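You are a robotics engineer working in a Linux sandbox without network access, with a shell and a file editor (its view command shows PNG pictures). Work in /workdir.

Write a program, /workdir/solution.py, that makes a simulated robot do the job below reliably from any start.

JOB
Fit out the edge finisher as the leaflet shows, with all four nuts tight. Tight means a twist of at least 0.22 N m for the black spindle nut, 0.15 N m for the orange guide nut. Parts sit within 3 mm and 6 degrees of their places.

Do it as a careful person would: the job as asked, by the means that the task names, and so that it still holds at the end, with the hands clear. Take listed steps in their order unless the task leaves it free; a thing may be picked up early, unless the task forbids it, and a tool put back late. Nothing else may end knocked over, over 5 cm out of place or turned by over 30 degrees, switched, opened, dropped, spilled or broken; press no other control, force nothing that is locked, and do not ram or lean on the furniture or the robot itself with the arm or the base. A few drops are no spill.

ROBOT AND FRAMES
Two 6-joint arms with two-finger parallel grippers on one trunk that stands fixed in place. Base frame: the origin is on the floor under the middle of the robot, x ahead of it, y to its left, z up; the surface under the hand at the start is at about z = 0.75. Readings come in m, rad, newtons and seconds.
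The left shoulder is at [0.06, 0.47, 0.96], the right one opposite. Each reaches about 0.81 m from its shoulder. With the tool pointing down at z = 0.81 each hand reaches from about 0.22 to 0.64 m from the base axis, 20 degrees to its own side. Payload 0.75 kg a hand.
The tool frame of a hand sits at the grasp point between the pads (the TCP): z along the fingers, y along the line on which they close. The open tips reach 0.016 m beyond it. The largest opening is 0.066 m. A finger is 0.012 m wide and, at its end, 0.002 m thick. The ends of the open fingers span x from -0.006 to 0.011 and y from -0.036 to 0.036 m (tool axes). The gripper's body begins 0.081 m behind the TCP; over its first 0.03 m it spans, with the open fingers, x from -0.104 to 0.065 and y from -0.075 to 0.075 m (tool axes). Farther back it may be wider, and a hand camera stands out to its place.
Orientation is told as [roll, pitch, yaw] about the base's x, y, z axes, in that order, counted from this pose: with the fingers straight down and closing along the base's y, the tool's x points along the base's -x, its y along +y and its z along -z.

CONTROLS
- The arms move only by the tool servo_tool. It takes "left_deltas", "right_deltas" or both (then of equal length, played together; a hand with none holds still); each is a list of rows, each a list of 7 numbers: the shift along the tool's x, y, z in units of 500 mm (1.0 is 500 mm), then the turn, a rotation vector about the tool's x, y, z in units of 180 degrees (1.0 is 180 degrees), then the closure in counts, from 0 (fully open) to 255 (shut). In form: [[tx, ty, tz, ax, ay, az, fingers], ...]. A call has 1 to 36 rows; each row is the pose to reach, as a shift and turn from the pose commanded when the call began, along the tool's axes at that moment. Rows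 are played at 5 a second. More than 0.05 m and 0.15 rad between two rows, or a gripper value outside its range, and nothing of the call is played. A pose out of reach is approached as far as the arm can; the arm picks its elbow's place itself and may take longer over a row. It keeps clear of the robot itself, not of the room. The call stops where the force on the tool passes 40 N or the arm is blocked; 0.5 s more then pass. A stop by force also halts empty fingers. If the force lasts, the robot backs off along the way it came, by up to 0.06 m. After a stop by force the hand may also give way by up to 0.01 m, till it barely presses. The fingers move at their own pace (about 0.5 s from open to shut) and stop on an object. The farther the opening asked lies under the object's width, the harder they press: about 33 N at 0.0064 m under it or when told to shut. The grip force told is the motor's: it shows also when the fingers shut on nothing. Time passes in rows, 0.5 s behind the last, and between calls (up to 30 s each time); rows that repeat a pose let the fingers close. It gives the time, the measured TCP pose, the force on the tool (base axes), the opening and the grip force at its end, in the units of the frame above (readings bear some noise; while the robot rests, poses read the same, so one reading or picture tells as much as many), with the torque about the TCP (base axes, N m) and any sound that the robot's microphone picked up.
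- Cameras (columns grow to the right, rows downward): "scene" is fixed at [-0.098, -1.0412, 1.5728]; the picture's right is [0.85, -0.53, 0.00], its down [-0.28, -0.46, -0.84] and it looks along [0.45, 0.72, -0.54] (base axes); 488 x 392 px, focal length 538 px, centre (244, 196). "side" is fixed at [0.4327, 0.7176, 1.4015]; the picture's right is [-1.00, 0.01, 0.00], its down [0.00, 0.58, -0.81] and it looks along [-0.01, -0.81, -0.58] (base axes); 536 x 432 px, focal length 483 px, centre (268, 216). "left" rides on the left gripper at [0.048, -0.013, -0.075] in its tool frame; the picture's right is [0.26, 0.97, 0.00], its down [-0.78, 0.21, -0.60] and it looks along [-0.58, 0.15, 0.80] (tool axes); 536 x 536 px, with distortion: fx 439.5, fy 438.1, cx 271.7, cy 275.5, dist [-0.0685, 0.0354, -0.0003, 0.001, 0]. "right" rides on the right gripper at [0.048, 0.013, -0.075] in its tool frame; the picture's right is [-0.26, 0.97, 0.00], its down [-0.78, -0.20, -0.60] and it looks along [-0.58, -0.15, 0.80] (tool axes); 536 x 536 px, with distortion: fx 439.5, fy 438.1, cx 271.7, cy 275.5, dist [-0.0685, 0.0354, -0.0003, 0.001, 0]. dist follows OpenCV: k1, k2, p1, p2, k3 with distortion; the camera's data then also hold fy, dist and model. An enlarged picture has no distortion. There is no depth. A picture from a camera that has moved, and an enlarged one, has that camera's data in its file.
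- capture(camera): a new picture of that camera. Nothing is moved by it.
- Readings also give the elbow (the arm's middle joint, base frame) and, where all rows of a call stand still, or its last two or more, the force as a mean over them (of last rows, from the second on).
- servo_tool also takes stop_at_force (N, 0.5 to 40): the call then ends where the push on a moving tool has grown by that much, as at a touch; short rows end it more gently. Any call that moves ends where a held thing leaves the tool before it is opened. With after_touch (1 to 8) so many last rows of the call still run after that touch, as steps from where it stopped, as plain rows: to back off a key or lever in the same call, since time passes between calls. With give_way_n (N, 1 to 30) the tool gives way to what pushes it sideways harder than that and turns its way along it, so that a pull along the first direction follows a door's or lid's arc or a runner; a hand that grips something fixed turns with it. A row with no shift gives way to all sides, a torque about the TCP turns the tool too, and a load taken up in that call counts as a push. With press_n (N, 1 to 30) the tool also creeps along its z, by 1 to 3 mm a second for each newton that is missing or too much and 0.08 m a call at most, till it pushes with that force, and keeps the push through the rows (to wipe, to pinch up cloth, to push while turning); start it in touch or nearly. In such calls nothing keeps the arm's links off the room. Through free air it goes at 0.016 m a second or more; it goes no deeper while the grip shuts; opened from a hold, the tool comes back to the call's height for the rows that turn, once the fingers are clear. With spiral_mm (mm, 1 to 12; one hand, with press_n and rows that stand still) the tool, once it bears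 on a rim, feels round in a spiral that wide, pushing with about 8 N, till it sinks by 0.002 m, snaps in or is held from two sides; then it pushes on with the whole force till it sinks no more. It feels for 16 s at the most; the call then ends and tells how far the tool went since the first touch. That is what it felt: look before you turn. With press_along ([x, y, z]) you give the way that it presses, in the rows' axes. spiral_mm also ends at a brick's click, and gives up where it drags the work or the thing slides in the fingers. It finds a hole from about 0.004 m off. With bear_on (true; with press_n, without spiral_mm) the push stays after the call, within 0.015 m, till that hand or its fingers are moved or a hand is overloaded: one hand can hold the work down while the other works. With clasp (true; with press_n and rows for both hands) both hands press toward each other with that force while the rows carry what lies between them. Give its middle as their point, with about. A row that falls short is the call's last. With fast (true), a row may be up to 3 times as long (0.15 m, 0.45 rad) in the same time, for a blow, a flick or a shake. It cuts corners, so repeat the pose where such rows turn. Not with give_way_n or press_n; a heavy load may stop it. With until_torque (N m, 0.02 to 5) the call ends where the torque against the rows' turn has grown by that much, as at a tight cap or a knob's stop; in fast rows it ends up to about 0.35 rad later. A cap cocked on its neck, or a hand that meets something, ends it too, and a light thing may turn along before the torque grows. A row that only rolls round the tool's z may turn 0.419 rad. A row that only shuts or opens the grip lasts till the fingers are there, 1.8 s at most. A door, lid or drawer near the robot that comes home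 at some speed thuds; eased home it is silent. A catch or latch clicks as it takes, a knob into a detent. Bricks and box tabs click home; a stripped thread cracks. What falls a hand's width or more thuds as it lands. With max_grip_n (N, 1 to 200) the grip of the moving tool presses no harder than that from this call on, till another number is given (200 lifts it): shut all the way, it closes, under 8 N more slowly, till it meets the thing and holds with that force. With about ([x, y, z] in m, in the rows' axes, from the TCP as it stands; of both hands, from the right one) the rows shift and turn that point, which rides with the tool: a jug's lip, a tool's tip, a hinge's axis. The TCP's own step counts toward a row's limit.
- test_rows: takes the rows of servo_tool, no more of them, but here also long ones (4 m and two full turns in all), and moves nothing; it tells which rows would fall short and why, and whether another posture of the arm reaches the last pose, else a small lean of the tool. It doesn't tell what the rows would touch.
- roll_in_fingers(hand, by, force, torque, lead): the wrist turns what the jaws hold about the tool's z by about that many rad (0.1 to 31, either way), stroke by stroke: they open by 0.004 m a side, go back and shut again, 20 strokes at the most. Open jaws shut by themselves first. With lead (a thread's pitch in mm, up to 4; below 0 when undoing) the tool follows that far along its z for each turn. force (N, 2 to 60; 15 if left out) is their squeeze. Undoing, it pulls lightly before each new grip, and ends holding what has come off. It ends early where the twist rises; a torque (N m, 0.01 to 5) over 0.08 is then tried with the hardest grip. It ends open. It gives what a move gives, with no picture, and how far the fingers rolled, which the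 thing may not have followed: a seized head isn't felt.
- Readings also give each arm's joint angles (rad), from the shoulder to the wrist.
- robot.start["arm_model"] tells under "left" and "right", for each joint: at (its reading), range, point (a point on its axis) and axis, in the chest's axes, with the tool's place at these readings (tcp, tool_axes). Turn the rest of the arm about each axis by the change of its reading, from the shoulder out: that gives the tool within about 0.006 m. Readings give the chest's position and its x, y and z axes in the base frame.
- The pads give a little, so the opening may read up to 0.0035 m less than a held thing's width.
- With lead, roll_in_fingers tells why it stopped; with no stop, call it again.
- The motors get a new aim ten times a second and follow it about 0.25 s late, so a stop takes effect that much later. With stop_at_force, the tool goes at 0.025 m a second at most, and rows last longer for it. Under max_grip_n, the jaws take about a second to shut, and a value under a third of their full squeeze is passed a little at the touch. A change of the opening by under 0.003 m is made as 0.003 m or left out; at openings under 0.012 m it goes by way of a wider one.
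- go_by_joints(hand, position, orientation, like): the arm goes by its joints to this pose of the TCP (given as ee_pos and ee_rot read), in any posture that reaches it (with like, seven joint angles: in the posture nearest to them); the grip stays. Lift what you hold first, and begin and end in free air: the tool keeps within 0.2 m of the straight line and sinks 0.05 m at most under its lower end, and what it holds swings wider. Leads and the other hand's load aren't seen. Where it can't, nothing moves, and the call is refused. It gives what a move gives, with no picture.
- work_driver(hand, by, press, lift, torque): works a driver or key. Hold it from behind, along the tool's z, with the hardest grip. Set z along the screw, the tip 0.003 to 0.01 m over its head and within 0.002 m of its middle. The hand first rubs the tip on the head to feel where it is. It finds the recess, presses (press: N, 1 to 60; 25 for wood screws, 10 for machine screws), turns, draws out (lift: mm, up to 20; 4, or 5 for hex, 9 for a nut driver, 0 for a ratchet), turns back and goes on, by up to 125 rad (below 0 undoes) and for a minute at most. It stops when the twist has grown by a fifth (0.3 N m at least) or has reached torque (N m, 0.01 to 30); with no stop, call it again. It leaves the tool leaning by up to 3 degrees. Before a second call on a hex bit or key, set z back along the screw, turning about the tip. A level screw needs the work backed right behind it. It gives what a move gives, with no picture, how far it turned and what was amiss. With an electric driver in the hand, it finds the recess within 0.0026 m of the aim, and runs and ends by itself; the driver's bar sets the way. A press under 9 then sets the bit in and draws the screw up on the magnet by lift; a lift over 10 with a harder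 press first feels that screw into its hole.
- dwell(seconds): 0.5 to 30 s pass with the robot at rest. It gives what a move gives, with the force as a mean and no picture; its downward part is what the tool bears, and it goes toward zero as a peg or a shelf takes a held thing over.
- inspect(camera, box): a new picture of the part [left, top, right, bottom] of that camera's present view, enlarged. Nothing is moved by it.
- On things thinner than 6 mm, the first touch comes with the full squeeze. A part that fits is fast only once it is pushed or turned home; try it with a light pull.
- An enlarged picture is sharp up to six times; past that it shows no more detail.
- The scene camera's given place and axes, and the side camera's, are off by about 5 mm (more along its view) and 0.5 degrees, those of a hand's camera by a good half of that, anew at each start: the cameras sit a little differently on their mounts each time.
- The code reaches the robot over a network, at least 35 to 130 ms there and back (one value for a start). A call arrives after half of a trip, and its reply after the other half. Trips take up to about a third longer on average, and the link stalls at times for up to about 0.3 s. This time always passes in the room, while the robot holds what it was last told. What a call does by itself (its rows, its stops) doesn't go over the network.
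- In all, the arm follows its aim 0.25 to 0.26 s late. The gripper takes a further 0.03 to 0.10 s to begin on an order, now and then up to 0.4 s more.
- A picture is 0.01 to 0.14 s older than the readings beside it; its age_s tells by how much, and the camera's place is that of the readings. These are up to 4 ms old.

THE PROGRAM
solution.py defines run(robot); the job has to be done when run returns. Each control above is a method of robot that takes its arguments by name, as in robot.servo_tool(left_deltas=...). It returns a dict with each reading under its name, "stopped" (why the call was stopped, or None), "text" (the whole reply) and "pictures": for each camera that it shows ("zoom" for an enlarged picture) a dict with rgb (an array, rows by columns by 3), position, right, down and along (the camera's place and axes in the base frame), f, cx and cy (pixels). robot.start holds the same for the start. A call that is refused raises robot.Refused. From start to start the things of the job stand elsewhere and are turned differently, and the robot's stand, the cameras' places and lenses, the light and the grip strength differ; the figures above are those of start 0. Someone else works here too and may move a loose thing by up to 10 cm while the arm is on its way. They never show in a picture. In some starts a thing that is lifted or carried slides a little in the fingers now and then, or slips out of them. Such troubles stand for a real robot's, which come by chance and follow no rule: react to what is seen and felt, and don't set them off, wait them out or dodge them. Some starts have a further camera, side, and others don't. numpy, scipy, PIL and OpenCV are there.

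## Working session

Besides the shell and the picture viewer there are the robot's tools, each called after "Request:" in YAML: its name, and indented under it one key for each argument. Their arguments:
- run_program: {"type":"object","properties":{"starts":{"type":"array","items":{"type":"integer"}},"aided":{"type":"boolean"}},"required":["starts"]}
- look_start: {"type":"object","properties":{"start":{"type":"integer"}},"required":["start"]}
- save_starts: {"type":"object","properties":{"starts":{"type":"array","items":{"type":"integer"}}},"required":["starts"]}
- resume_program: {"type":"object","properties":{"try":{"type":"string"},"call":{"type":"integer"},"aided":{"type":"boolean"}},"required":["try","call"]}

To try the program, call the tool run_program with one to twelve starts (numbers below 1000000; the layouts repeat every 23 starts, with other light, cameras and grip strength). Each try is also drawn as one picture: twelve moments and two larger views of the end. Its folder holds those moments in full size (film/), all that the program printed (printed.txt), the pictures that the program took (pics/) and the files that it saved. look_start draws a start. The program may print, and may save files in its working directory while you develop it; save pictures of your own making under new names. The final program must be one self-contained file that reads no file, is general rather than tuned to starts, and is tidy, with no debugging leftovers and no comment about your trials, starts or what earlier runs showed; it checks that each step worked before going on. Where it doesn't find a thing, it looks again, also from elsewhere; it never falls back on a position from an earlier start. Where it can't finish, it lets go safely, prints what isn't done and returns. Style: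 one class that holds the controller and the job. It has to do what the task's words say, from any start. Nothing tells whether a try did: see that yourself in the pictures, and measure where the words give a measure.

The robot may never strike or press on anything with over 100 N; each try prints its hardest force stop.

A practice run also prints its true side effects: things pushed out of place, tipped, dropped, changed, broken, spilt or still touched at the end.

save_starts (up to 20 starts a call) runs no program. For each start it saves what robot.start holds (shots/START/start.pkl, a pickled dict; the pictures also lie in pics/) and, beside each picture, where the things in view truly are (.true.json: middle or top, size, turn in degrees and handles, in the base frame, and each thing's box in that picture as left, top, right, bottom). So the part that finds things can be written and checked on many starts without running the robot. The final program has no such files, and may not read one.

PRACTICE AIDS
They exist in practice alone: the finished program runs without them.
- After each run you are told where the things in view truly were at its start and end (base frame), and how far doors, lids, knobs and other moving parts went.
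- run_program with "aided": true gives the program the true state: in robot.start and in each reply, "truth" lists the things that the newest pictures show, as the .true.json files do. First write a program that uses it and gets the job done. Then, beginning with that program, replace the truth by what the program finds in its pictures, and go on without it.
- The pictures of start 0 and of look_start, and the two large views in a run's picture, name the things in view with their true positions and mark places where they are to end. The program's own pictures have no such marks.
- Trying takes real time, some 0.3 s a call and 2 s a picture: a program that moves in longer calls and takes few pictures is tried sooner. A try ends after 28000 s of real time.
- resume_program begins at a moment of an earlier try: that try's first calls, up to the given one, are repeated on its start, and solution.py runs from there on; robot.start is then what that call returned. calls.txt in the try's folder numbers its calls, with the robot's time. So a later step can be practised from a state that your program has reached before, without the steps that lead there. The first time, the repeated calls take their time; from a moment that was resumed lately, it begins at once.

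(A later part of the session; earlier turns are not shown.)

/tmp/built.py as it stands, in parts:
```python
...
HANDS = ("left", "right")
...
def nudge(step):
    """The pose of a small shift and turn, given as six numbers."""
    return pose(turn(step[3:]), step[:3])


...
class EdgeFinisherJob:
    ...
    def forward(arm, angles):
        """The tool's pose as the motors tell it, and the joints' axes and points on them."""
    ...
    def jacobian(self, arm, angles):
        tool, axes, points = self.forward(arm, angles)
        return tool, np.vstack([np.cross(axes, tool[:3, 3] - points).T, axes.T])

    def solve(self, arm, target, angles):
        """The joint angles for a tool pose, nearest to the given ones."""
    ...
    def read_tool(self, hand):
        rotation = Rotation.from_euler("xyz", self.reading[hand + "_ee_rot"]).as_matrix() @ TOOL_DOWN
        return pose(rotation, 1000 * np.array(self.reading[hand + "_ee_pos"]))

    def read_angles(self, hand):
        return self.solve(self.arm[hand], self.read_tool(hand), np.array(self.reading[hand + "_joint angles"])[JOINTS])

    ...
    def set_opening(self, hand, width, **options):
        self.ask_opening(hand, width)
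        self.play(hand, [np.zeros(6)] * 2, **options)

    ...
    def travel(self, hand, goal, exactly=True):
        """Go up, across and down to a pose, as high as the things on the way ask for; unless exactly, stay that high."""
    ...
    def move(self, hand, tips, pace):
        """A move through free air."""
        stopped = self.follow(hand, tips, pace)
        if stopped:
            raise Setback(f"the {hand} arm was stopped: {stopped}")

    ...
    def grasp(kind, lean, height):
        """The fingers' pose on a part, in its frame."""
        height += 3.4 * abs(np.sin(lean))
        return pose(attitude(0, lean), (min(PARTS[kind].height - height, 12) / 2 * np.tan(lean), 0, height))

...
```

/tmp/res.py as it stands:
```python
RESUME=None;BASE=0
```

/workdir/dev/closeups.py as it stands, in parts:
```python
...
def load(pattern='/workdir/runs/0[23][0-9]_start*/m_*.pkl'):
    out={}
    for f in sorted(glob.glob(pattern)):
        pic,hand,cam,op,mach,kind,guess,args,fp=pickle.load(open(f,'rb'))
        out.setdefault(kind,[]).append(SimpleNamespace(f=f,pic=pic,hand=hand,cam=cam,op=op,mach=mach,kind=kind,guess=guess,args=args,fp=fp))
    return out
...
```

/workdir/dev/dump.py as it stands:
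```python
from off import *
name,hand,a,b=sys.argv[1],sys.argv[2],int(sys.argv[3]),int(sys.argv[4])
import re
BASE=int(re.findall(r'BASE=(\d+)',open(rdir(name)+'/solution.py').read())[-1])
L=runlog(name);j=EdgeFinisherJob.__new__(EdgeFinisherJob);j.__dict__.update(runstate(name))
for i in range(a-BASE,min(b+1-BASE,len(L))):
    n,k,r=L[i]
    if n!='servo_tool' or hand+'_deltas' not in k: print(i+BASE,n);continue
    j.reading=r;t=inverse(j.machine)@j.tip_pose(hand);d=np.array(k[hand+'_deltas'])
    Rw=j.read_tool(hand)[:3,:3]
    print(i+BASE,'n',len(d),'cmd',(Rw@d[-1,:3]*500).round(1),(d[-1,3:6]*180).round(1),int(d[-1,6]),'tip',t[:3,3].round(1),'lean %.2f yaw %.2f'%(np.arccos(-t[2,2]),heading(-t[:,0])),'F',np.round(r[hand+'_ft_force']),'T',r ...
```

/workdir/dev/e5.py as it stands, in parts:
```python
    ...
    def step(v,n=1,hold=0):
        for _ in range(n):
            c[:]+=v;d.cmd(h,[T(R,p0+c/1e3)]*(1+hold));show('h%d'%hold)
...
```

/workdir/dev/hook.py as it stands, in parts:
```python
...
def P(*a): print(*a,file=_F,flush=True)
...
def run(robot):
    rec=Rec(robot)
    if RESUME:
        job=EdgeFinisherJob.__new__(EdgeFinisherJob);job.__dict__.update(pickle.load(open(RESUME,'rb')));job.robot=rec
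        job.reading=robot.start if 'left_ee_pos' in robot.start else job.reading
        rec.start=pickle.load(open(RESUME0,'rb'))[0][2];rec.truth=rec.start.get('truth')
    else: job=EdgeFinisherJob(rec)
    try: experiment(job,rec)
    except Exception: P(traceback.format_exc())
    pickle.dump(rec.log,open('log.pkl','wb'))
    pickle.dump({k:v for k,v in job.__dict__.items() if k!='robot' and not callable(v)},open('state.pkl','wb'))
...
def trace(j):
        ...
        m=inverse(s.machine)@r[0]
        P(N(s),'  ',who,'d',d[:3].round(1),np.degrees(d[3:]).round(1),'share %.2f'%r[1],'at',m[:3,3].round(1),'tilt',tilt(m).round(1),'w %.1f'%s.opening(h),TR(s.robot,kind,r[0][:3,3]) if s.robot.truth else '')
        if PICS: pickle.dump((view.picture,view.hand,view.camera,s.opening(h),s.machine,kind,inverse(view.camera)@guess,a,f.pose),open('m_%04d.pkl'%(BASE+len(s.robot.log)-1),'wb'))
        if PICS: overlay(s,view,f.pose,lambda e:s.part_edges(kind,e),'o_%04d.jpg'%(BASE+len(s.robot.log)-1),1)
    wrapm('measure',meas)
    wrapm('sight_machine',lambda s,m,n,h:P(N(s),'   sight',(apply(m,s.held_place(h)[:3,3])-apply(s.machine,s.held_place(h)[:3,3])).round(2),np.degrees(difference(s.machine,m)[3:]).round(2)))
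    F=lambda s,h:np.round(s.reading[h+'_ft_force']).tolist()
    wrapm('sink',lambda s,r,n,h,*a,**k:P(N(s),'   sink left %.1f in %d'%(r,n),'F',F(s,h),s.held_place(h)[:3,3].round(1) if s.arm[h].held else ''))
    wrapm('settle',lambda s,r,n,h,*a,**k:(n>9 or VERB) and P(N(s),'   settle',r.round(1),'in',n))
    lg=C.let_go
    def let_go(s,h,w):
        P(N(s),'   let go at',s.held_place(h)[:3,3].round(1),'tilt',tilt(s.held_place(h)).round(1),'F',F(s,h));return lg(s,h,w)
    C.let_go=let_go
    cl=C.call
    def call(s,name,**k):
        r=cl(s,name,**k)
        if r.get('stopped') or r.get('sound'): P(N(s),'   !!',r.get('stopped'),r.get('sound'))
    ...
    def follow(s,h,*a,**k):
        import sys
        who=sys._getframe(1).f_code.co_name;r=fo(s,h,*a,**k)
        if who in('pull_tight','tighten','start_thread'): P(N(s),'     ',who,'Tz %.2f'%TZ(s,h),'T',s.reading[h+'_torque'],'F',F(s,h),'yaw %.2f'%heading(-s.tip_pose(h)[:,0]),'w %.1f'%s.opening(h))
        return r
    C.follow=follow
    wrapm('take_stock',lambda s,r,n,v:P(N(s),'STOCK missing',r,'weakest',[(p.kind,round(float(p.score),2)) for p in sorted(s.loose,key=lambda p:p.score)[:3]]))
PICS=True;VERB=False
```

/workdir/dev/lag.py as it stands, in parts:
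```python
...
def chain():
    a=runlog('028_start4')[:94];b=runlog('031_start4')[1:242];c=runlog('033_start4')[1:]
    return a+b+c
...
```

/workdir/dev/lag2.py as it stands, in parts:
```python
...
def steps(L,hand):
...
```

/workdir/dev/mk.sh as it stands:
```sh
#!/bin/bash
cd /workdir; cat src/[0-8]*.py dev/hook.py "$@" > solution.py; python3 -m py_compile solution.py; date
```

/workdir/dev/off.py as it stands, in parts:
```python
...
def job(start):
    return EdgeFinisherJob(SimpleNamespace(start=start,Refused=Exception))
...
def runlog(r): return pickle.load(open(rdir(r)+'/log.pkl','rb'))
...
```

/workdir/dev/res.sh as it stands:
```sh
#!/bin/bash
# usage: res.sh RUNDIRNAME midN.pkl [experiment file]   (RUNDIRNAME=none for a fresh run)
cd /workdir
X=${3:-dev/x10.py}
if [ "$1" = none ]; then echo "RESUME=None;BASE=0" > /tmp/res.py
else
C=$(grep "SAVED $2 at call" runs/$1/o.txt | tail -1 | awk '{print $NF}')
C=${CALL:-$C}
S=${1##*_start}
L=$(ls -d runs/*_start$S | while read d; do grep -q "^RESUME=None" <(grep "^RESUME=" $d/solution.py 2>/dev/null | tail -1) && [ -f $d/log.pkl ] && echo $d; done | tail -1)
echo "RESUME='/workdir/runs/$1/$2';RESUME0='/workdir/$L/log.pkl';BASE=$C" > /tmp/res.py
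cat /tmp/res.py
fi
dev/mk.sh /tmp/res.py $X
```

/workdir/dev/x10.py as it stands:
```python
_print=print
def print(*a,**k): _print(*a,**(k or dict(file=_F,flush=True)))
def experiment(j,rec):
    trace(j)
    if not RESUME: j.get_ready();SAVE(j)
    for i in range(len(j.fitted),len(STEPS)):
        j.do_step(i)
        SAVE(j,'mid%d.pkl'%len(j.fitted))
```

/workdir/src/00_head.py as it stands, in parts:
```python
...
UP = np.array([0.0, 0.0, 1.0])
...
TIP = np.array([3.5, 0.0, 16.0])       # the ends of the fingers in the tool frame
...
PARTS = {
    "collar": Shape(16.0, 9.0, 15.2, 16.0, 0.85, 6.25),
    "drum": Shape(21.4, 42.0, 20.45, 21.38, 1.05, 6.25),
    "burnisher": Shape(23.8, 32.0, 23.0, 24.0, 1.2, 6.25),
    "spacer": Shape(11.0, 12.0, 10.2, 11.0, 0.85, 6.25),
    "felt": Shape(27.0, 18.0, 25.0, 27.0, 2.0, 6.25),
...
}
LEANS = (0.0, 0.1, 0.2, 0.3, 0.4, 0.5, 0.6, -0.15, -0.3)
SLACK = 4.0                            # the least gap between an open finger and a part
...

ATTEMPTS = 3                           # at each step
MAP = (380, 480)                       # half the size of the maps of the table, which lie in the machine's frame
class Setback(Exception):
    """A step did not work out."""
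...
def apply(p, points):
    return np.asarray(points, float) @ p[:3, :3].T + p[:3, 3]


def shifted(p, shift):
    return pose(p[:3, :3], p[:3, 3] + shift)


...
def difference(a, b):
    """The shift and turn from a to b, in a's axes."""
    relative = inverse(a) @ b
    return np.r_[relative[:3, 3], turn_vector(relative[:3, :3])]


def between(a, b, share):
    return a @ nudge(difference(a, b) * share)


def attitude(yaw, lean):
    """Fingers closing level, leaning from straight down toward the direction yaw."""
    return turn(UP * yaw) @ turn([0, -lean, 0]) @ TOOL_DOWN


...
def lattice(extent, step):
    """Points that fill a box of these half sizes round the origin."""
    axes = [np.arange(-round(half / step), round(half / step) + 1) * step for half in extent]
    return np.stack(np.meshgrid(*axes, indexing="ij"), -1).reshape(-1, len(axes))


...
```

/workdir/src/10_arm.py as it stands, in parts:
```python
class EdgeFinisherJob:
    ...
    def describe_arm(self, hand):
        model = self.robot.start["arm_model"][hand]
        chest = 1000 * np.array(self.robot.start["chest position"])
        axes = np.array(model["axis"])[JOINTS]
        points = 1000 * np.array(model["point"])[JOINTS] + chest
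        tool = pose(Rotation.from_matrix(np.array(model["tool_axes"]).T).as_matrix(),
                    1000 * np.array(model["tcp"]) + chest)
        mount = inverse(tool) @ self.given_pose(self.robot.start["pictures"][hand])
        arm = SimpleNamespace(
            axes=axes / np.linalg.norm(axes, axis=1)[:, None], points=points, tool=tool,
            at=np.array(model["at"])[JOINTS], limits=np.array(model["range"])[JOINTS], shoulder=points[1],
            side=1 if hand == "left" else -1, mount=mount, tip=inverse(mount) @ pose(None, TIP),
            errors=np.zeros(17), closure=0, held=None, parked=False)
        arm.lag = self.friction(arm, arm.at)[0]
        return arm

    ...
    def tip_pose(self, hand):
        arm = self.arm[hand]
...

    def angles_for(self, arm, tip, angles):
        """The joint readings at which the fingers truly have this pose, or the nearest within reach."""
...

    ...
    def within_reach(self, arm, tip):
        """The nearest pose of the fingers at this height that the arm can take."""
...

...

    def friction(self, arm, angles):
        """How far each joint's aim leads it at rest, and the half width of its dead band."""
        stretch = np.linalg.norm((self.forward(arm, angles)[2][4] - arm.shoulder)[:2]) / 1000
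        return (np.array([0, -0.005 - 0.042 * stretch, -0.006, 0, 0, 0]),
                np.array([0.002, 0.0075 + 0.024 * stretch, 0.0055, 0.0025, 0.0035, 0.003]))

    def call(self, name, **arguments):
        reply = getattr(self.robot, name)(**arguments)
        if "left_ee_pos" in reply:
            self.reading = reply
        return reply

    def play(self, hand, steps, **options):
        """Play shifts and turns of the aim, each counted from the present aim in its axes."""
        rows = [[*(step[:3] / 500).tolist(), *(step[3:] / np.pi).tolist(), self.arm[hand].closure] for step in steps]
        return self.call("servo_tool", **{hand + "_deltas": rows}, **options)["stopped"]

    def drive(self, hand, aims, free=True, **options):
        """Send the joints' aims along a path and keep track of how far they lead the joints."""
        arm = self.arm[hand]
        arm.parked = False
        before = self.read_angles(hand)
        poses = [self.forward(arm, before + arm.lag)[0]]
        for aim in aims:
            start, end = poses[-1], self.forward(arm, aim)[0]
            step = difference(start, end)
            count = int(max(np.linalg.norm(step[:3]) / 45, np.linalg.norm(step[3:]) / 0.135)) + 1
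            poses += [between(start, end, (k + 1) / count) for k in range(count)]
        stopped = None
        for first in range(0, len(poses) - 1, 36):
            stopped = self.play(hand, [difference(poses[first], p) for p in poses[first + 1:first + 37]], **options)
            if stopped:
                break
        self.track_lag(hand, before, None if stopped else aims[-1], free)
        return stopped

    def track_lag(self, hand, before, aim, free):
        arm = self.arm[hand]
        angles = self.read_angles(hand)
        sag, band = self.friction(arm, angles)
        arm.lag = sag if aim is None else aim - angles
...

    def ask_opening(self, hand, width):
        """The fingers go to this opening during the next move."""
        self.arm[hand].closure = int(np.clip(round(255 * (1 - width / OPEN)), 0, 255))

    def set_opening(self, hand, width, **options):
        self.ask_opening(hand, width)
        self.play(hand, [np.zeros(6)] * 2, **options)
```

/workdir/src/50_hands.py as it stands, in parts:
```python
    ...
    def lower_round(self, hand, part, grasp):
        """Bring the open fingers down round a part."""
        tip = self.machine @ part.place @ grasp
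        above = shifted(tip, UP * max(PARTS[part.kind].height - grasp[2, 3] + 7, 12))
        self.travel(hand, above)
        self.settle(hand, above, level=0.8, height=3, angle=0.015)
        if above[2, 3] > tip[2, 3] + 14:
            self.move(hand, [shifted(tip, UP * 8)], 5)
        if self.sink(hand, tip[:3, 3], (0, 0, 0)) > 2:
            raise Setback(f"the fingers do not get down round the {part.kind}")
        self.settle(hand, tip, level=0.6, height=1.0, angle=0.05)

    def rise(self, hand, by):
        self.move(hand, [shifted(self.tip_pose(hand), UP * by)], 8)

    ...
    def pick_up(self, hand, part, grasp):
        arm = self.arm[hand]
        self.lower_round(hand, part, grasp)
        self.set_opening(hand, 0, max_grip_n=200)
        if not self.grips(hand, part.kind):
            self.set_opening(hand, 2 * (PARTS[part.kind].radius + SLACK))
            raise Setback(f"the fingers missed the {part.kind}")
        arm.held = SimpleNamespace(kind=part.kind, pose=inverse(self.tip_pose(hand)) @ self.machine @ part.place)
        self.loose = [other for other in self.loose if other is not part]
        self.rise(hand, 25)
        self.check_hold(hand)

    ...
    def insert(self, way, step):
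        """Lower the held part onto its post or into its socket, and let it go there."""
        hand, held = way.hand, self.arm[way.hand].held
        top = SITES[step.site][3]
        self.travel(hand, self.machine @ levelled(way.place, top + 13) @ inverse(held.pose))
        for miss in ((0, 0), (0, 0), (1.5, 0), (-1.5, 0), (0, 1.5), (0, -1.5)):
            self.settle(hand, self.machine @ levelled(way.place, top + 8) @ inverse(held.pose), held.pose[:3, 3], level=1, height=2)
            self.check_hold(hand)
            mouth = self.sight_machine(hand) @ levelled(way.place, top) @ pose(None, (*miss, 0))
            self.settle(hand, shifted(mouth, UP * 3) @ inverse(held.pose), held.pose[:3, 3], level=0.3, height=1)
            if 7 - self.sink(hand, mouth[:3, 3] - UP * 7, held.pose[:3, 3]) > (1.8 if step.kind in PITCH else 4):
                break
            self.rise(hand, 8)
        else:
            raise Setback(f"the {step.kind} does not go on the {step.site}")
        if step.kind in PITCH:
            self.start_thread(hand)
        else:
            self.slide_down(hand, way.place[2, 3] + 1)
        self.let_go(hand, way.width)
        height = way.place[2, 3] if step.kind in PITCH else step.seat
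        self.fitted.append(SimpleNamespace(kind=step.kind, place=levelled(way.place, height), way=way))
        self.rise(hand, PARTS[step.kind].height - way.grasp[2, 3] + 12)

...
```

View /workdir/v/a.png

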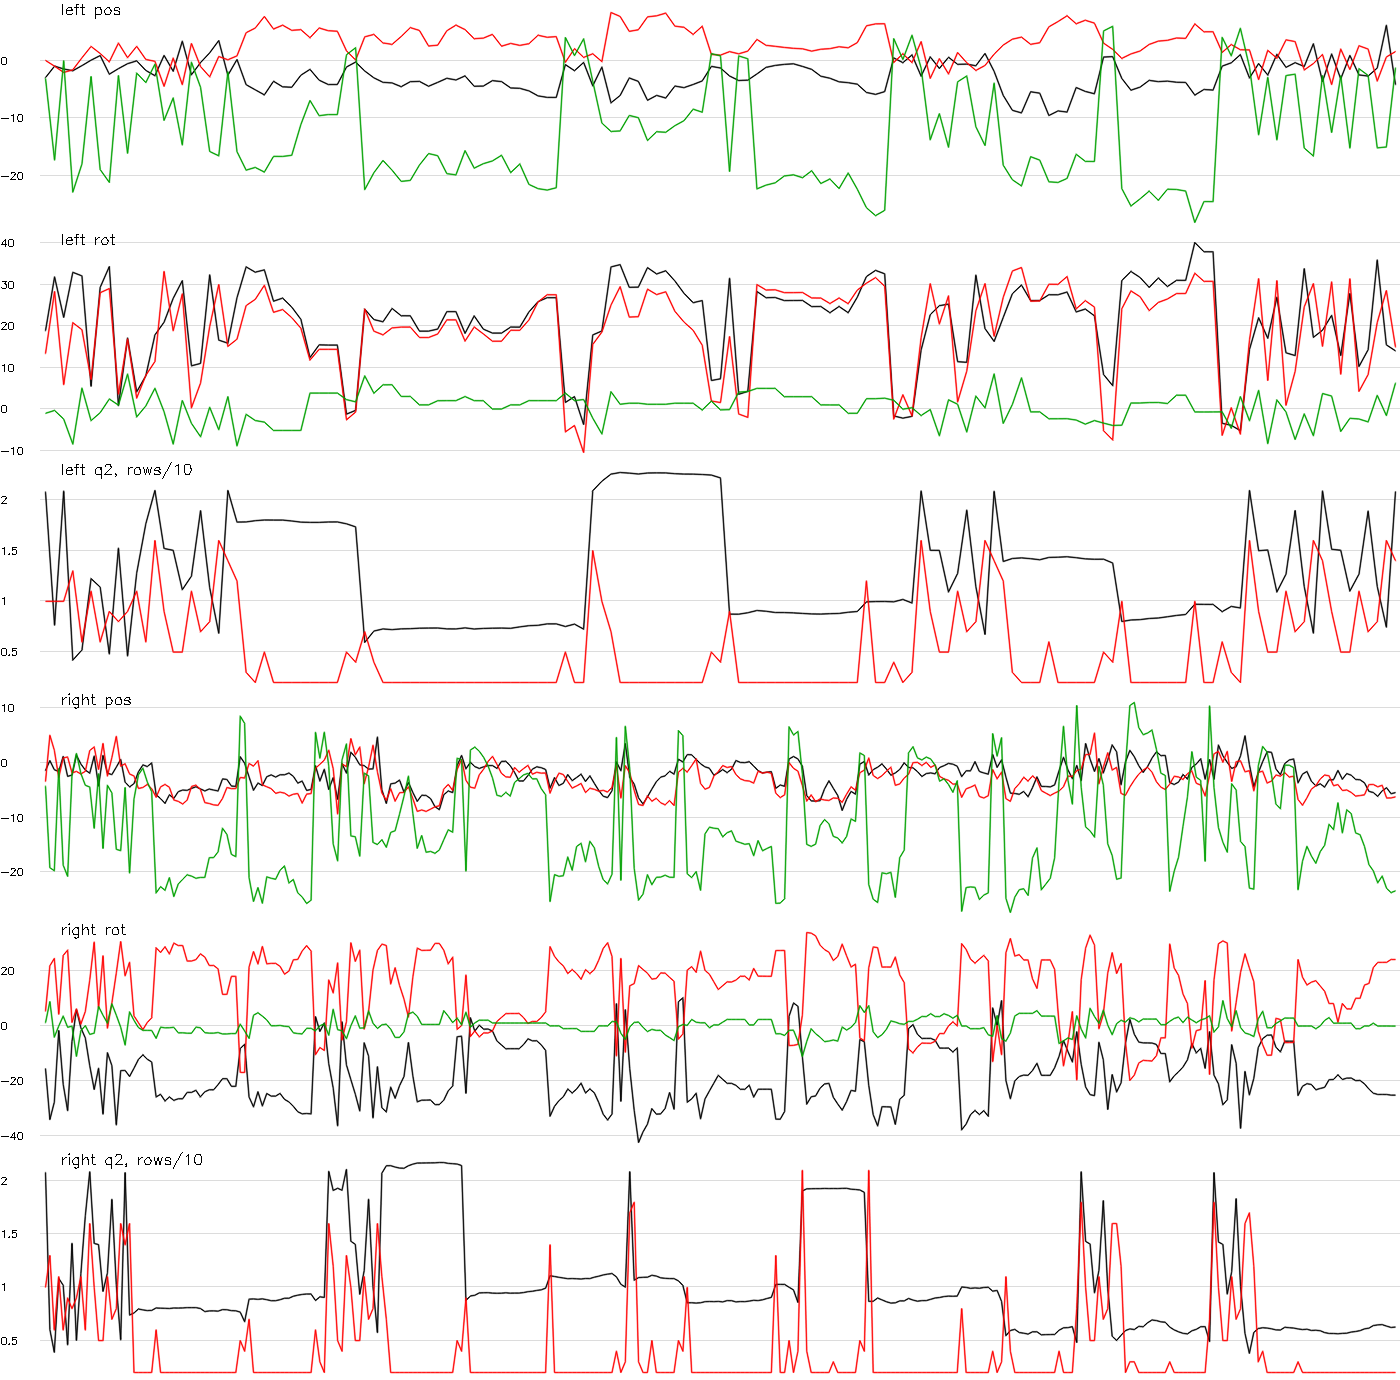

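```bash
cd /workdir/dev && cat > lag5.py <<'EOF'
from lag import *
from scipy.optimize import least_squares
np.set_printoptions(precision=1)
def prep(L,hand):
    j=job(L[0][2]);arm=j.arm[hand];q=j.read_angles(hand);cmd=j.read_tool(hand);q0=q.copy()
    J0=j.jacobian(arm,q)[1];p0=cmd[:3,3]
    A=[];G=[];F=[];obs=[];a=q.copy()
    for n,k,r in L:
        if n!='servo_tool' or hand+'_deltas' not in k: continue
        for d in np.array(k[hand+'_deltas']):
            t=cmd@nudge(np.r_[d[:3]*500,d[3:6]*np.pi]);a=j.solve(arm,t,a)
            tool,J=j.jacobian(arm,a);_,ax,pt=j.forward(arm,a)
            M=np.eye(6);v=t[:3,3]-p0;M[:3,3:]=np.cross(np.eye(3),v).T
            A.append(a);G.append(np.linalg.solve(J,M@J0))
            u=np.r_[(pt[4]-arm.shoulder)[:2],0];u/=np.linalg.norm(u)
            F.append([(pt[2]-arm.shoulder)@u/1000,(pt[4]-pt[2])@u/1000,(t[:3,3]-pt[4])@u/1000])
        cmd=t;j.reading=r;q=j.read_angles(hand)
        if q[2]>.5: obs.append((len(A)-1,q,j.jacobian(arm,q)[1],len(k[hand+'_deltas'])))
    return q0,np.array(A),np.array(G),np.array(F),obs
def model(x,D):
    q0,A,G,F,obs=D
    aim=A+G@x[:6]/1000
    e,f,h=F.T;st=e+f;o=np.ones(len(A))
    sag=np.c_[0*o,x[6]*st+x[7]*h+x[8],x[9]*f+x[10]*h+x[21],0*o,x[11]*h,0*o]/1000
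    band=np.abs(np.c_[x[12]*o,x[13]+x[14]*st,x[15]+x[16]*f,x[17]*o,x[18]*o,x[19]*o])/1000
    q=q0.copy();out=np.empty_like(A);c=aim-sag
    for i in range(len(A)):
        q=np.clip(q,c[i]-band[i],c[i]+band[i]);out[i]=q
    return out
x0=np.r_[0,-10,-5,0,0,0, -42,0,-5, 0,0,0, 2,7.5,24,5.5,0,2.5,3.5,3, 0,-6]
pr=np.r_[[20]*6,30,10,5,30,10,10,5,10,20,5,10,5,5,5,1,5]
def res(x,D,raw=False):
    out=model(x,D);r=[]
    for i,q,J,n in D[4]:
        Ji=np.linalg.inv(J);C=Ji@np.diag([.6]*3+[.003]*3)**2@Ji.T+np.diag([.001,.003,.002,.001,.002,.001])**2
        r.append(J@(q-out[i])*[1,1,1,1000,1000,1000] if raw else np.linalg.solve(np.linalg.cholesky(C),q-out[i]))
    return np.array(r) if raw else np.r_[np.concatenate(r),(x-x0)/pr]
for name in sys.argv[1:]:
    L=chain() if name=='chain' else runlog(name)
    for h in HANDS:
        D=prep(L,h);s=least_squares(res,x0,args=(D,),loss='soft_l1',diff_step=None,x_scale=1.0,max_nfev=15);x=s.x
        r=res(x,D,True)
        print(name,h[0],len(r),'lag0',x[:6],'sag sh',x[6:9],'el',x[[9,10,21]],'wr',x[11:12],'band',x[12:20],'rms',r.std(0),flush=True)
EOF
(python3 lag5.py chain > /tmp/s1.txt 2>&1 &); python3 lag5.py 032_start1 032_start3 032_start9 026_start7 026_start10; sleep 5; cat /tmp/s1.txt
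```

```text
032_start1 l 18 lag0 [  1.1 -18.4  -3.4  -1.3  -0.5   0.2] sag sh [-49.1   0.3  -2.2] el [ 6.7 -4.  -5.2] wr [-2.8] band [ 1.9  2.3 30.5  6.   0.7  2.6  3.4  3.4] rms [0.5 1.1 2.1 3.2 2.8 2.2]
032_start1 r 42 lag0 [  0.3 -14.6  -7.8   1.1   1.   -0.5] sag sh [-56.8  -5.1   2.9] el [-18.5  -0.   -2.9] wr [-0.2] band [ 2.4  7.  27.5  7.5  4.5  0.9  5.3  1.9] rms [0.8 0.9 0.8 2.6 2.8 2.9]
032_start3 l 33 lag0 [ -0.1 -12.7  -9.4  -0.3   2.5  -0.4] sag sh [-70.3   3.1  10.5] el [-15.5   4.3  -4.8] wr [-4.4] band [ 2.4  8.8 24.7  7.3  2.9  2.1  5.4  2.4] rms [0.6 0.6 2.9 2.8 2.7 3.1]
032_start3 r 29 lag0 [  1.8 -21.1  -1.6  -1.8  -1.3   2.3] sag sh [-56.2  -2.1  -0.2] el [ 1.4 -3.9 -4.3] wr [-5.4] band [ 2.3  7.9 28.2  6.5  3.   1.9  3.8  1.9] rms [0.7 0.7 0.8 2.9 2.8 2.9]
032_start9 l 20 lag0 [ -1.1 -18.8  -2.4  -1.2  -0.4   1.3] sag sh [-55.8  -5.9   0.9] el [ 2.4 -0.2 -5.5] wr [0.1] band [ 4.   5.2 31.8  6.5  0.5  2.1  1.3  3.6] rms [0.7 0.8 1.2 2.3 3.2 1.8]
032_start9 r 34 lag0 [  0.4 -15.   -4.5   0.3  -0.   -0.2] sag sh [-57.7  -4.5   1. ] el [-3.2 -6.4 -2.4] wr [-7.3] band [ 2.6  5.  30.7  6.7  1.5  1.2  4.6  2.8] rms [1.  0.7 1.1 2.4 4.1 2.4]
026_start7 l 10 lag0 [  0.5 -12.8  -0.9  -0.4  -1.7  -1. ] sag sh [-33.6   0.9  -3.5] el [ 2.9  0.9 -5.3] wr [-1.] band [ 3.2  7.6 24.7  9.1  3.3  2.8  7.2  4.5] rms [0.6 0.4 0.6 2.5 2.  2. ]
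026_start7 r 1 lag0 [  2.2 -21.4  -3.3  -1.5   1.8   3.1] sag sh [-38.2   0.   -4.5] el [-1.8 -0.  -6.2] wr [0.] band [ 2.1  5.6 22.3  5.3 -0.2  2.3  3.5  2.4] rms [0. 0. 0. 0. 0. 0.]
026_start10 l 12 lag0 [  1.9 -20.5  -0.7  -0.3  -1.7   1.7] sag sh [-48.1  -2.7  -2.7] el [ 3.2  1.2 -5.6] wr [-0.1] band [ 2.6  3.9 35.   6.5  1.2  2.1  3.7  4.8] rms [0.5 0.6 2.8 3.6 3.8 2. ]
026_start10 r 13 lag0 [-1.3 -9.4 -5.7  1.7  0.   0.2] sag sh [-38.9  -2.2   0.5] el [-4.9  0.  -6.5] wr [0.1] band [ 3.   2.2 38.   7.7  2.4  3.8  4.4  3.6] rms [0.6 0.6 0.6 2.3 2.3 2.9]
chain l 146 lag0 [ -0.1 -14.2  -8.9  -0.7   0.1  -0.3] sag sh [-65.2  -1.    5.4] el [-2.2 -5.8 -7.5] wr [-0.4] band [ 2.4  9.9 21.3  2.8 13.   1.7  3.8  3.5] rms [1.1 0.9 1.6 3.2 3.3 2.5]
chain r 301 lag0 [  1.1 -13.3  -7.8  -1.7   0.7   0.9] sag sh [-63.8   6.2   5.4] el [-11.   -3.   -3.8] wr [-19.9] band [ 3.   6.  31.4  2.9 13.9  1.7  3.5  2.8] rms [0.9 0.9 2.  3.2 3.4 2.3]
```

```bash
cd /workdir/dev && cat > lag6.py <<'EOF'
from lag2 import *
L=chain();j=job(L[0][2])
SS={h:steps(L,h) for h in HANDS}
def bands(arm,q,k):
    st=np.linalg.norm((j.forward(arm,q)[2][4]-arm.shoulder)[:2])/1000
    return np.array([0.0026,0.006+0.029*st,0.0075,0.002,0.004,0.003])*k
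def ev(k=1,blend=0,rho=1,soft=0,gain=1):
    E=[];far=[]
    for h in HANDS:
        arm=j.arm[h];lead=np.zeros(6);nz=np.zeros(6)
        for s in SS[h]:
            if not s.step.any(): continue
            b=bands(arm,s.q0,k);dq=s.q1-s.q0
            da=s.da-(1-rho)*nz
            x=lead*b+da;pred=gain*(x-np.clip(x,-b,b))+soft*(np.clip(x,-b,b)-lead*b)
            trim=s.n==2 and not s.step[3:].any()
            if trim: E.append(s.J[:3]@(dq-pred));far.append(s.q1[2]<.72)
            new=np.clip((x-dq)/b,-1,1)
            if blend:
                w=np.clip(np.abs(dq)/(blend*b),0,1)*(1 if trim else 0)
                new=(1-w)*new+w*np.sign(dq)
            nz=rho*nz+(new*b+dq-x) if trim else nz*0
            lead=new
    E=np.array(E);far=np.array(far);f=lambda e:np.array([np.sqrt((e[:,:2]**2).sum(1).mean()),np.sqrt((e[:,2]**2).mean())])
    return f(E[~far]),f(E[far])
print('nothing moves',ev(gain=0))
for kw in [dict(),dict(k=.8),dict(k=1.3),dict(blend=.5),dict(blend=1),dict(blend=1,rho=.7),dict(rho=.7),dict(soft=.15),dict(soft=.15,blend=1,rho=.7),dict(soft=.15,blend=1,rho=.5),dict(soft=.15,blend=1,rho=.7,gain=.85),dict(soft=.1,blend=2,rho=.7,gain=.85),dict(soft=.15,gain=.85)]: print(kw,ev(**kw))
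EOF
python3 lag6.py
```

```text
nothing moves (array([0.99, 2.28]), array([1.65, 3.18]))
{} (array([0.86, 1.33]), array([1.4 , 2.91]))
{'k': 0.8} (array([0.91, 1.4 ]), array([1.5 , 3.09]))
{'k': 1.3} (array([0.95, 1.55]), array([1.24, 2.61]))
{'blend': 0.5} (array([0.93, 1.34]), array([1.15, 2.29]))
{'blend': 1} (array([0.85, 1.26]), array([1.08, 2.24]))
{'blend': 1, 'rho': 0.7} (array([0.85, 1.26]), array([1.11, 2.3 ]))
{'rho': 0.7} (array([0.96, 1.4 ]), array([1.29, 2.68]))
{'soft': 0.15} (array([0.82, 1.26]), array([1.33, 2.67]))
{'soft': 0.15, 'blend': 1, 'rho': 0.7} (array([0.82, 1.24]), array([1.11, 2.36]))
{'soft': 0.15, 'blend': 1, 'rho': 0.5} (array([0.92, 1.3 ]), array([1.23, 2.57]))
{'soft': 0.15, 'blend': 1, 'rho': 0.7, 'gain': 0.85} (array([0.77, 1.25]), array([1.11, 2.32]))
{'soft': 0.1, 'blend': 2, 'rho': 0.7, 'gain': 0.85} (array([0.78, 1.25]), array([1.11, 2.27]))
{'soft': 0.15, 'gain': 0.85} (array([0.78, 1.3 ]), array([1.28, 2.65]))
```

```bash
cd /workdir && python3 - <<'EOF'
p='src/10_arm.py';s=open(p).read()
a=s.index('    def friction(');b=s.index('    def ask_opening(')
new='''    def friction(self, arm, angles):
        """How far each joint's aim lies from it at rest, and the half width of its dead band."""
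        stretch = np.linalg.norm((self.forward(arm, angles)[2][4] - arm.shoulder)[:2]) / 1000
        return (np.array([0, -0.058 * stretch, -0.006, 0, 0, 0]),
                np.array([0.0026, 0.006 + 0.029 * stretch, 0.0075, 0.002, 0.004, 0.003]))

    def aim_for(self, arm, angles, lead):
        """The aim at which the joints rest at these angles; lead tells where each is in its dead band, from -1 to 1."""
        sag, band = self.friction(arm, angles)
        return self.forward(arm, np.clip(angles + sag + band * lead, arm.limits[:, 0] + 0.05, arm.limits[:, 1] - 0.05))[0]

    def call(self, name, **arguments):
        reply = getattr(self.robot, name)(**arguments)
        if "left_ee_pos" in reply:
            self.reading = reply
        return reply

    def play(self, hand, aims, **options):
        """Send a hand's aim through these poses and keep track of it. Tells why it was stopped, if it was."""
        arm = self.arm[hand]
        for first in range(0, len(aims), 36):
            steps = [difference(arm.aim, aim) for aim in aims[first:first + 36]]
            rows = [[*(step[:3] / 500).tolist(), *(step[3:] / np.pi).tolist(), arm.closure] for step in steps]
            stopped = self.call("servo_tool", **{hand + "_deltas": rows}, **options)["stopped"]
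            if stopped:
                arm.lead, arm.reviews = np.zeros(6), 0
                arm.aim = self.aim_for(arm, self.read_angles(hand), arm.lead)
                return stopped
            arm.aim = arm.aim @ nudge(steps[-1])
        return None

    def follow(self, hand, tips, pace=40.0, free=True, **options):
        """Move the fingers through these poses, by pace per row, with the joints' friction allowed for."""
        arm = self.arm[hand]
        arm.parked = False
        angles, last, aims = self.read_angles(hand), self.tip_pose(hand), [arm.aim]
        for tip in tips:
            count = steps_between(last, tip, pace, pace / 330)
            for k in range(count):
                following = self.angles_for(arm, between(last, tip, (k + 1) / count), angles)
                arm.lead, angles = np.clip(arm.lead + (following - angles) / 0.0015, -1, 1), following
                start, end = aims[-1], self.aim_for(arm, angles, arm.lead)
                rows = steps_between(start, end, 45, 0.135)
                aims += [between(start, end, (row + 1) / rows) for row in range(rows)]
            last = tip
        stopped = self.play(hand, aims[1:] + aims[-1:], **options)
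        if free and not stopped:
            arm.reviews = min(arm.reviews + 1, 7)
            arm.aim = between(arm.aim, self.aim_for(arm, self.read_angles(hand), arm.lead), 1 / arm.reviews)
        return stopped

    def trim(self, hand, shift):
        """A small shift of the fingers, by the shift of the aim that comes nearest to it through the dead bands."""
        arm = self.arm[hand]
        angles = self.read_angles(hand)
        sag, band = self.friction(arm, angles)
        tool, jacobian = self.jacobian(arm, angles)
        motion = jacobian[:3] + np.cross(jacobian[3:].T, tool[:3, :3] @ TIP).T
        response = np.linalg.inv(self.jacobian(arm, angles + sag + band * arm.lead)[1])[:, :3]
        best = np.asarray(shift, float)
        for size in ((6, 6, 14), (1.5, 1.5, 4), (0.3, 0.3, 1)):
            tries = best + lattice((1, 1, 1), 1 / 6) * size
            lead = band * arm.lead + tries @ response.T
            moved = (lead - np.clip(lead, -band, band)) @ motion.T
            best = tries[((((moved - shift) * (1, 1, 0.4)) ** 2).sum(1) + 0.002 * (tries ** 2).sum(1)).argmin()]
        if not self.play(hand, [shifted(arm.aim, best)] * 2):
            moved = (self.read_angles(hand) - angles) / band
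            arm.lead = np.clip(arm.lead + response @ best / band - moved, -1, 1)
            arm.lead += (np.sign(moved) - arm.lead) * np.minimum(np.abs(moved), 1)

    def overtravel(self, hand):
        """How far the aim lies below the fingers beyond what sag and friction account for."""
        arm = self.arm[hand]
        angles = self.read_angles(hand)
        sag, band = self.friction(arm, angles)
        lag = self.solve(arm, arm.aim, angles) - angles - sag
        return -self.jacobian(arm, angles)[1][2] @ (lag - np.clip(lag, -band, band))

    def settle(self, hand, tip, point=(0, 0, 0), level=0.5, height=1.5, angle=0.02):
        """Bring a point that rides with the fingers to where it is in the pose tip. Tells what is missing.

        Each move scatters by about a millimetre, so the limits widen as the attempts go on.
        """
        for attempt in range(24):
            now = self.tip_pose(hand)
            error, slack = apply(tip, point) - apply(now, point), 1 + (attempt / 9) ** 2
            askew = np.linalg.norm(difference(now, tip)[3:])
            if attempt < 3 and (askew > angle or np.linalg.norm(error[:2]) > 4 or abs(error[2]) > 5 + height):
                self.follow(hand, [tip], pace=10)
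            elif np.linalg.norm(error[:2]) > level * slack or abs(error[2]) > height * slack ** 0.5:
                self.trim(hand, np.clip(0.85 * error, -4, 4))
            else:
                break
        return apply(tip, point) - apply(self.tip_pose(hand), point)

    def sink(self, hand, goal, point, push=10.0):
        """Lower a point that rides with the fingers straight down to the goal. Tells how far above it stays."""
        limit, sidesteps = max(self.overtravel(hand), 0) + push, 0
        for _ in range(40):
            error = goal - apply(self.tip_pose(hand), point)
            if error[2] > -0.8 or self.overtravel(hand) > limit:
                break
            sidesteps = sidesteps + 1 if np.linalg.norm(error[:2]) > 0.9 + 0.3 * sidesteps and sidesteps < 3 else 0
            self.trim(hand, np.r_[np.clip(0.85 * error[:2], -2, 2), 0 if sidesteps else max(error[2], -2.5)])
        return apply(self.tip_pose(hand), point)[2] - goal[2]

'''
s=s[:a]+new+s[b:]
s=s.replace("self.play(hand, [np.zeros(6)] * 2, **options)","self.play(hand, [self.arm[hand].aim] * 2, **options)")
s=s.replace("""            errors=np.zeros(17), closure=0, held=None, parked=False)
        arm.lag = self.friction(arm, arm.at)[0]
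""","""            errors=np.zeros(17), lead=np.zeros(6), reviews=0, closure=0, held=None, parked=False)
        arm.aim = self.aim_for(arm, arm.at, arm.lead)
""")
open(p,'w').write(s)
p='src/00_head.py';s=open(p).read()
s=s.replace('''def attitude(''','''def steps_between(a, b, shift, angle):
    """How many steps of this size at most lead from one pose to another."""
    step = difference(a, b)
    return int(max(np.linalg.norm(step[:3]) / shift, np.linalg.norm(step[3:]) / angle)) + 1


def attitude(''')
open(p,'w').write(s)
p='src/50_hands.py';s=open(p).read()
a=s.index('        above = shifted(tip, UP * max(PARTS[part.kind].height - grasp[2, 3] + 7');b=s.index('    def rise(')
s=s[:a]+'''        above = shifted(tip, UP * max(PARTS[part.kind].height - grasp[2, 3] + 8, 13))
        self.travel(hand, above)
        self.settle(hand, above, level=1.2, height=3, angle=0.015)
        self.move(hand, [shifted(tip, UP * 2)], 5)
        error = self.settle(hand, tip, level=0.8, height=1.2, angle=0.05)
        if np.abs(error).max() > 3.5:
            raise Setback(f"the fingers do not get down round the {part.kind}")

'''+s[b:]
s=s.replace("level=0.3, height=1)","level=0.45, height=1.2)")
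open(p,'w').write(s)
p='dev/hook.py';s=open(p).read()
s=s.replace("""        rec.start=pickle.load""","""        for h,a in job.arm.items():
            if not hasattr(a,'aim'):
                q=job.read_angles(h);sag,band=job.friction(a,q);a.lead=np.clip((a.lag-sag)/band,-1,1);a.aim=job.aim_for(a,q,a.lead);a.reviews=0
        rec.start=pickle.load""")
s=s.replace("""        who=sys._getframe(1).f_code.co_name;r=fo(s,h,*a,**k)
""","""        who=sys._getframe(1).f_code.co_name;r=fo(s,h,*a,**k)
        e=(s.tip_pose(h)-s.within_reach(s.arm[h],a[0][-1]))[:3,3];ERR.append((*e,s.read_angles(h)[2],k.get('free',True)))
        if np.abs(e).max()>6 and not r: P(N(s),'   follow off',who,e.round(1),'q2 %.2f'%s.read_angles(h)[2])
""")
s=s.replace("PICS=True;VERB=False","PICS=True;VERB=False;ERR=[]")
s=s.replace("""    pickle.dump(rec.log,open('log.pkl','wb'))""","""    if ERR: P('follow errors mean',np.mean(ERR,0)[:3],'sd',np.std(ERR,0)[:3],len(ERR))
    pickle.dump(rec.log,open('log.pkl','wb'))""")
s=s.replace("(n>9 or VERB)","(n>13 or VERB)")
open(p,'w').write(s)
EOF
grep -n "\.lag\|drive(" src/*.py; dev/res.sh 033_start4 mid7.pkl
```

```text
RESUME='/workdir/runs/033_start4/mid7.pkl';RESUME0='/workdir/runs/035_start4/log.pkl';BASE=468
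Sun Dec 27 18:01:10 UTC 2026
```

Request:
resume_program:
  try: "033_start4"
  call: 468
  aided: true

```text
start 4: the program ran to its end; ended at 776 s after 104 calls; force stops 0; side effects: none; picture: runs/036_start4/film.png
truly, at the start (base frame, m): steel collar middle [0.292, 0.232, 0.754], turned 123.0 degrees; sanding drum middle [0.537, 0.274, 0.771], turned -158.0 degrees; steel collar middle [0.222, 0.315, 0.754], turned -121.0 degrees; steel collar middle [0.339, -0.15, 0.754], turned -97.0 degrees; grooved burnisher middle [0.336, 0.019, 0.766], turned 171.0 degrees; brass spacer middle [0.415, -0.317, 0.756], turned -12.0 degrees; felt buff middle [0.698, -0.209, 0.759], turned -83.0 degrees; steel collar middle [0.494, -0.183, 0.754], turned -91.0 degrees; strap guide middle [0.256, -0.13, 0.756], turned 92.0 degrees; beeswax stick middle [0.617, -0.217, 0.777], turned -55.0 degrees; little gum jar middle [0.344, 0.161, 0.77], turned 165.0 degrees; black spindle nut middle [0.327, 0.358, 0.758], turned 0.0 degrees; orange guide nut middle [0.355, 0.227, 0.758], turned -11.0 degrees; black spindle nut middle [0.336, -0.271, 0.758], turned 46.0 degrees; orange guide nut middle [0.309, -0.072, 0.758], turned 13.0 degrees; leaflet middle [0.736, 0.085, 0.883], turned -89.0 degrees
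truly, at the end (base frame, m): steel collar middle [0.457, 0.059, 0.806], turned 121.0 degrees; sanding drum middle [0.457, 0.06, 0.832], turned 172.0 degrees; steel collar middle [0.222, 0.315, 0.754], turned -121.0 degrees; steel collar middle [0.457, -0.04, 0.806], turned -90.0 degrees; grooved burnisher middle [0.456, -0.04, 0.827], turned -139.0 degrees; brass spacer middle [0.457, -0.04, 0.849], turned 109.0 degrees; felt buff middle [0.698, -0.209, 0.759], turned -82.0 degrees; steel collar middle [0.494, -0.183, 0.754], turned -91.0 degrees; strap guide middle [0.256, -0.13, 0.756], turned 92.0 degrees; beeswax stick middle [0.505, -0.097, 0.829], turned -90.0 degrees; little gum jar middle [0.503, 0.112, 0.822], turned -175.0 degrees; black spindle nut middle [0.327, 0.358, 0.758], turned 0.0 degrees; orange guide nut middle [0.355, 0.227, 0.758], turned -11.0 degrees; black spindle nut middle [0.336, -0.271, 0.758], turned 46.0 degrees; orange guide nut middle [0.309, -0.072, 0.758], turned 13.0 degrees; leaflet middle [0.736, 0.085, 0.883], turned -89.0 degrees
```

```bash
cd /workdir && cut -c1-190 runs/036_start4/o.txt | head -150
```

```text
#468 PLAN felt long spindle right lean 0.50 z 7.6 from [ 253. -219.] yaw 0.35 w 72 c 5.3 to [ 12. -50.  53.] yaw 0.87 c 3.1 
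#473    locate d [-0.2  0.3 -0.4] [-0.   0.2 -0. ] share 0.79 at [ 252.2 -219.2  -52.4] tilt [0.1 0.1] w 65.8 ([0.698, -0.209, 0.759], -83.0, 0)
Setback: the fingers missed the felt.
#512 STOCK missing [] weakest [('felt', 2.45), ('orange nut', 2.59), ('collar', 2.59)]
#512 PLAN felt long spindle right lean 0.50 z 7.6 from [ 252. -219.] yaw 0.35 w 72 c 5.2 to [ 12. -50.  53.] yaw 0.87 c 3.1 
#514    follow off move [-3.3 -0.9 -6.7] q2 0.61
#516    locate d [-0.2  0.1 -0.3] [0.  0.1 0. ] share 0.81 at [ 251.8 -219.4  -52.3] tilt [0.1 0. ] w 66.0 ([0.697, -0.209, 0.759], -82.0, 0)
Setback: the fingers missed the felt.
#558 STOCK missing [] weakest [('felt', 2.45), ('collar', 2.59), ('orange nut', 2.63)]
#558 PLAN felt long spindle right lean 0.50 z 7.6 from [ 252. -219.] yaw 0.35 w 72 c 5.3 to [ 12. -50.  53.] yaw 0.87 c 3.1 
#562    locate d [ 0.1 -0.2 -0.2] [-0.   0.1  0. ] share 0.78 at [ 252.5 -219.   -52.2] tilt [0.1 0. ] w 65.8 ([0.698, -0.209, 0.759], -82.0, 0)
Setback: the fingers missed the felt.
Traceback (most recent call last):
  File "solution.py", line 1591, in run
    try: experiment(job,rec)
         ~~~~~~~~~~^^^^^^^^^
  File "solution.py", line 1683, in experiment
    j.do_step(i)
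    ~~~~~~~~~^^^
  File "solution.py", line 1557, in do_step
    raise Setback(f"the {step.kind} could not be fitted to the {step.site}")
<run_path>.Setback: the felt could not be fitted to the long spindle

follow errors mean [-0.14 -0.07 -0.26] sd [1.47 1.31 1.93] 48
```

```bash
cd /workdir/dev && python3 dump.py 036_start4 right 474 484 | cut -c1-150; python3 - <<'EOF'
import pickle
L=pickle.load(open('/workdir/runs/036_start4/log.pkl','rb'))
for n,k,r in L[10:14]: print(n,{a:b for a,b in k.items() if 'deltas' not in a},r['right_grip_width'],r['right_grasp_force'])
EOF
```

```text
474 n 2 cmd [-1.1  2.  -7. ] [-0.1  0.  -0. ] 0 tip [ 253.5 -218.9  -28.5] lean 0.49 yaw 0.35 F [-8. -3.  2.] T [0.04, -0.13, 0.01] w 65.8 q [0.38 1.1
475 n 2 cmd [3.5 1.1 7.1] [0. 0. 0.] 0 tip [ 255.6 -217.9  -25.6] lean 0.49 yaw 0.35 F [-16.  -7.   2.] T [0.09, -0.12, 0.02] w 65.8 q [0.38 1.18 0.56
476 n 5 cmd [ -2.   -1.6 -20. ] [-0.1 -0.3 -0.1] 0 tip [ 253.9 -218.6  -45.6] lean 0.50 yaw 0.35 F [6. 2. 1.] T [-0.07, 0.15, -0.03] w 65.8 q [0.38 1.
477 n 2 cmd [3.1 1.3 6. ] [0. 0. 0.] 0 tip [ 256.1 -217.8  -38.6] lean 0.50 yaw 0.35 F [-15.  -5.   2.] T [0.04, -0.15, 0.03] w 65.8 q [0.38 1.2  0.57
478 n 2 cmd [-1.5 -0.3 -2.8] [0. 0. 0.] 0 tip [ 255.2 -218.1  -42.9] lean 0.50 yaw 0.35 F [5. 2. 1.] T [-0.04, 0.19, 0.01] w 65.8 q [0.38 1.19 0.59 0.
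479 n 2 cmd [-0.1 -0.3 -1.1] [0. 0. 0.] 0 tip [ 255.  -218.1  -43.3] lean 0.50 yaw 0.35 F [5. 2. 2.] T [-0.04, 0.15, 0.01] w 65.8 q [0.38 1.19 0.59 0.
480 n 2 cmd [0. 0. 0.] [0. 0. 0.] 255 tip [ 254.8 -218.3  -43.6] lean 0.49 yaw 0.35 F [-10.  -3.   2.] T [0.08, -0.17, -0.03] w 43.0 q [0.38 1.2  0.59
481 n 2 cmd [0. 0. 0.] [0. 0. 0.] 15 tip [ 254.6 -218.5  -43.8] lean 0.49 yaw 0.35 F [-9. -4.  2.] T [0.1, -0.11, -0.01] w 62.0 q [0.38 1.2  0.59 0.  
482 n 8 cmd [ -0.1   0.5 146. ] [-0.4 -2.4 -0.4] 15 tip [ 251.1 -220.3   71.3] lean 0.49 yaw 0.35 F [ 2.  0. -2.] T [0.03, -0.17, -0.02] w 62.0 q [0.3
483 n 18 cmd [-352.5 -100.7  345. ] [ 7.7 29.5 20.2] 15 tip [-166.9 -477.5  218.5] lean 0.01 yaw -0.01 F [7. 2. 2.] T [-0.06, -0.16, -0.01] w 62.0 q [
484 servo_tool
servo_tool {} 0.0658 0.0
servo_tool {} 0.0658 0.0
servo_tool {'max_grip_n': 200} 0.043 30.4
servo_tool {} 0.062 0.1
```

```bash
cd /workdir && python3 - <<'EOF'
p='src/00_head.py';s=open(p).read()
s=s.replace('''LEANS = (''','''SQUEEZE = {"felt": 7.0}                # N; hard parts take the full grip
LEANS = (''')
open(p,'w').write(s)
p='src/50_hands.py';s=open(p).read()
s=s.replace("self.set_opening(hand, 0, max_grip_n=200)","self.set_opening(hand, 0, max_grip_n=SQUEEZE.get(part.kind, 200))")
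open(p,'w').write(s)
p='dev/res.sh';s=open(p).read()
open(p,'w').write(s)
EOF
sed -i 's/^ATTEMPTS = 3 /ATTEMPTS = 2 /' src/00_head.py; dev/res.sh 033_start4 mid7.pkl
```

```text
RESUME='/workdir/runs/033_start4/mid7.pkl';RESUME0='/workdir/runs/035_start4/log.pkl';BASE=468
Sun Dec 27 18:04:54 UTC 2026
```

Request:
resume_program:
  try: "033_start4"
  call: 468
  aided: true

```text
start 4: the program ran to its end; ended at 7026 s after 4630 calls; force stops 3, the hardest at 40 N; side effects: none; picture: runs/037_start4/film.png
truly, at the start (base frame, m): steel collar middle [0.292, 0.232, 0.754], turned 123.0 degrees; sanding drum middle [0.537, 0.274, 0.771], turned -158.0 degrees; steel collar middle [0.222, 0.315, 0.754], turned -121.0 degrees; steel collar middle [0.339, -0.15, 0.754], turned -97.0 degrees; grooved burnisher middle [0.336, 0.019, 0.766], turned 171.0 degrees; brass spacer middle [0.415, -0.317, 0.756], turned -12.0 degrees; felt buff middle [0.698, -0.209, 0.759], turned -83.0 degrees; steel collar middle [0.494, -0.183, 0.754], turned -91.0 degrees; strap guide middle [0.256, -0.13, 0.756], turned 92.0 degrees; beeswax stick middle [0.617, -0.217, 0.777], turned -55.0 degrees; little gum jar middle [0.344, 0.161, 0.77], turned 165.0 degrees; black spindle nut middle [0.327, 0.358, 0.758], turned 0.0 degrees; orange guide nut middle [0.355, 0.227, 0.758], turned -11.0 degrees; black spindle nut middle [0.336, -0.271, 0.758], turned 46.0 degrees; orange guide nut middle [0.309, -0.072, 0.758], turned 13.0 degrees; leaflet middle [0.736, 0.085, 0.883], turned -89.0 degrees
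truly, at the end (base frame, m): steel collar middle [0.457, 0.059, 0.806], turned 121.0 degrees; sanding drum middle [0.457, 0.06, 0.832], turned 172.0 degrees; steel collar middle [0.456, 0.06, 0.857], turned -141.0 degrees; steel collar middle [0.457, -0.04, 0.806], turned -90.0 degrees; grooved burnisher middle [0.457, -0.04, 0.827], turned -139.0 degrees; brass spacer middle [0.457, -0.041, 0.849], turned 108.0 degrees; felt buff middle [0.456, -0.04, 0.864], turned -50.0 degrees; steel collar middle [0.457, -0.04, 0.877], turned -72.0 degrees; strap guide middle [0.385, 0.009, 0.808], turned 90.0 degrees; beeswax stick middle [0.505, -0.097, 0.829], turned -90.0 degrees; little gum jar middle [0.503, 0.112, 0.822], turned -175.0 degrees; black spindle nut middle [0.457, 0.06, 0.87], turned -88.0 degrees; orange guide nut middle [0.385, 0.105, 0.822], turned -41.0 degrees; black spindle nut middle [0.457, -0.04, 0.89], turned -73.0 degrees; orange guide nut middle [0.385, -0.085, 0.822], turned -22.0 degrees; care tray middle [0.396, 0.5, 0.764], turned -90.0 degrees
```

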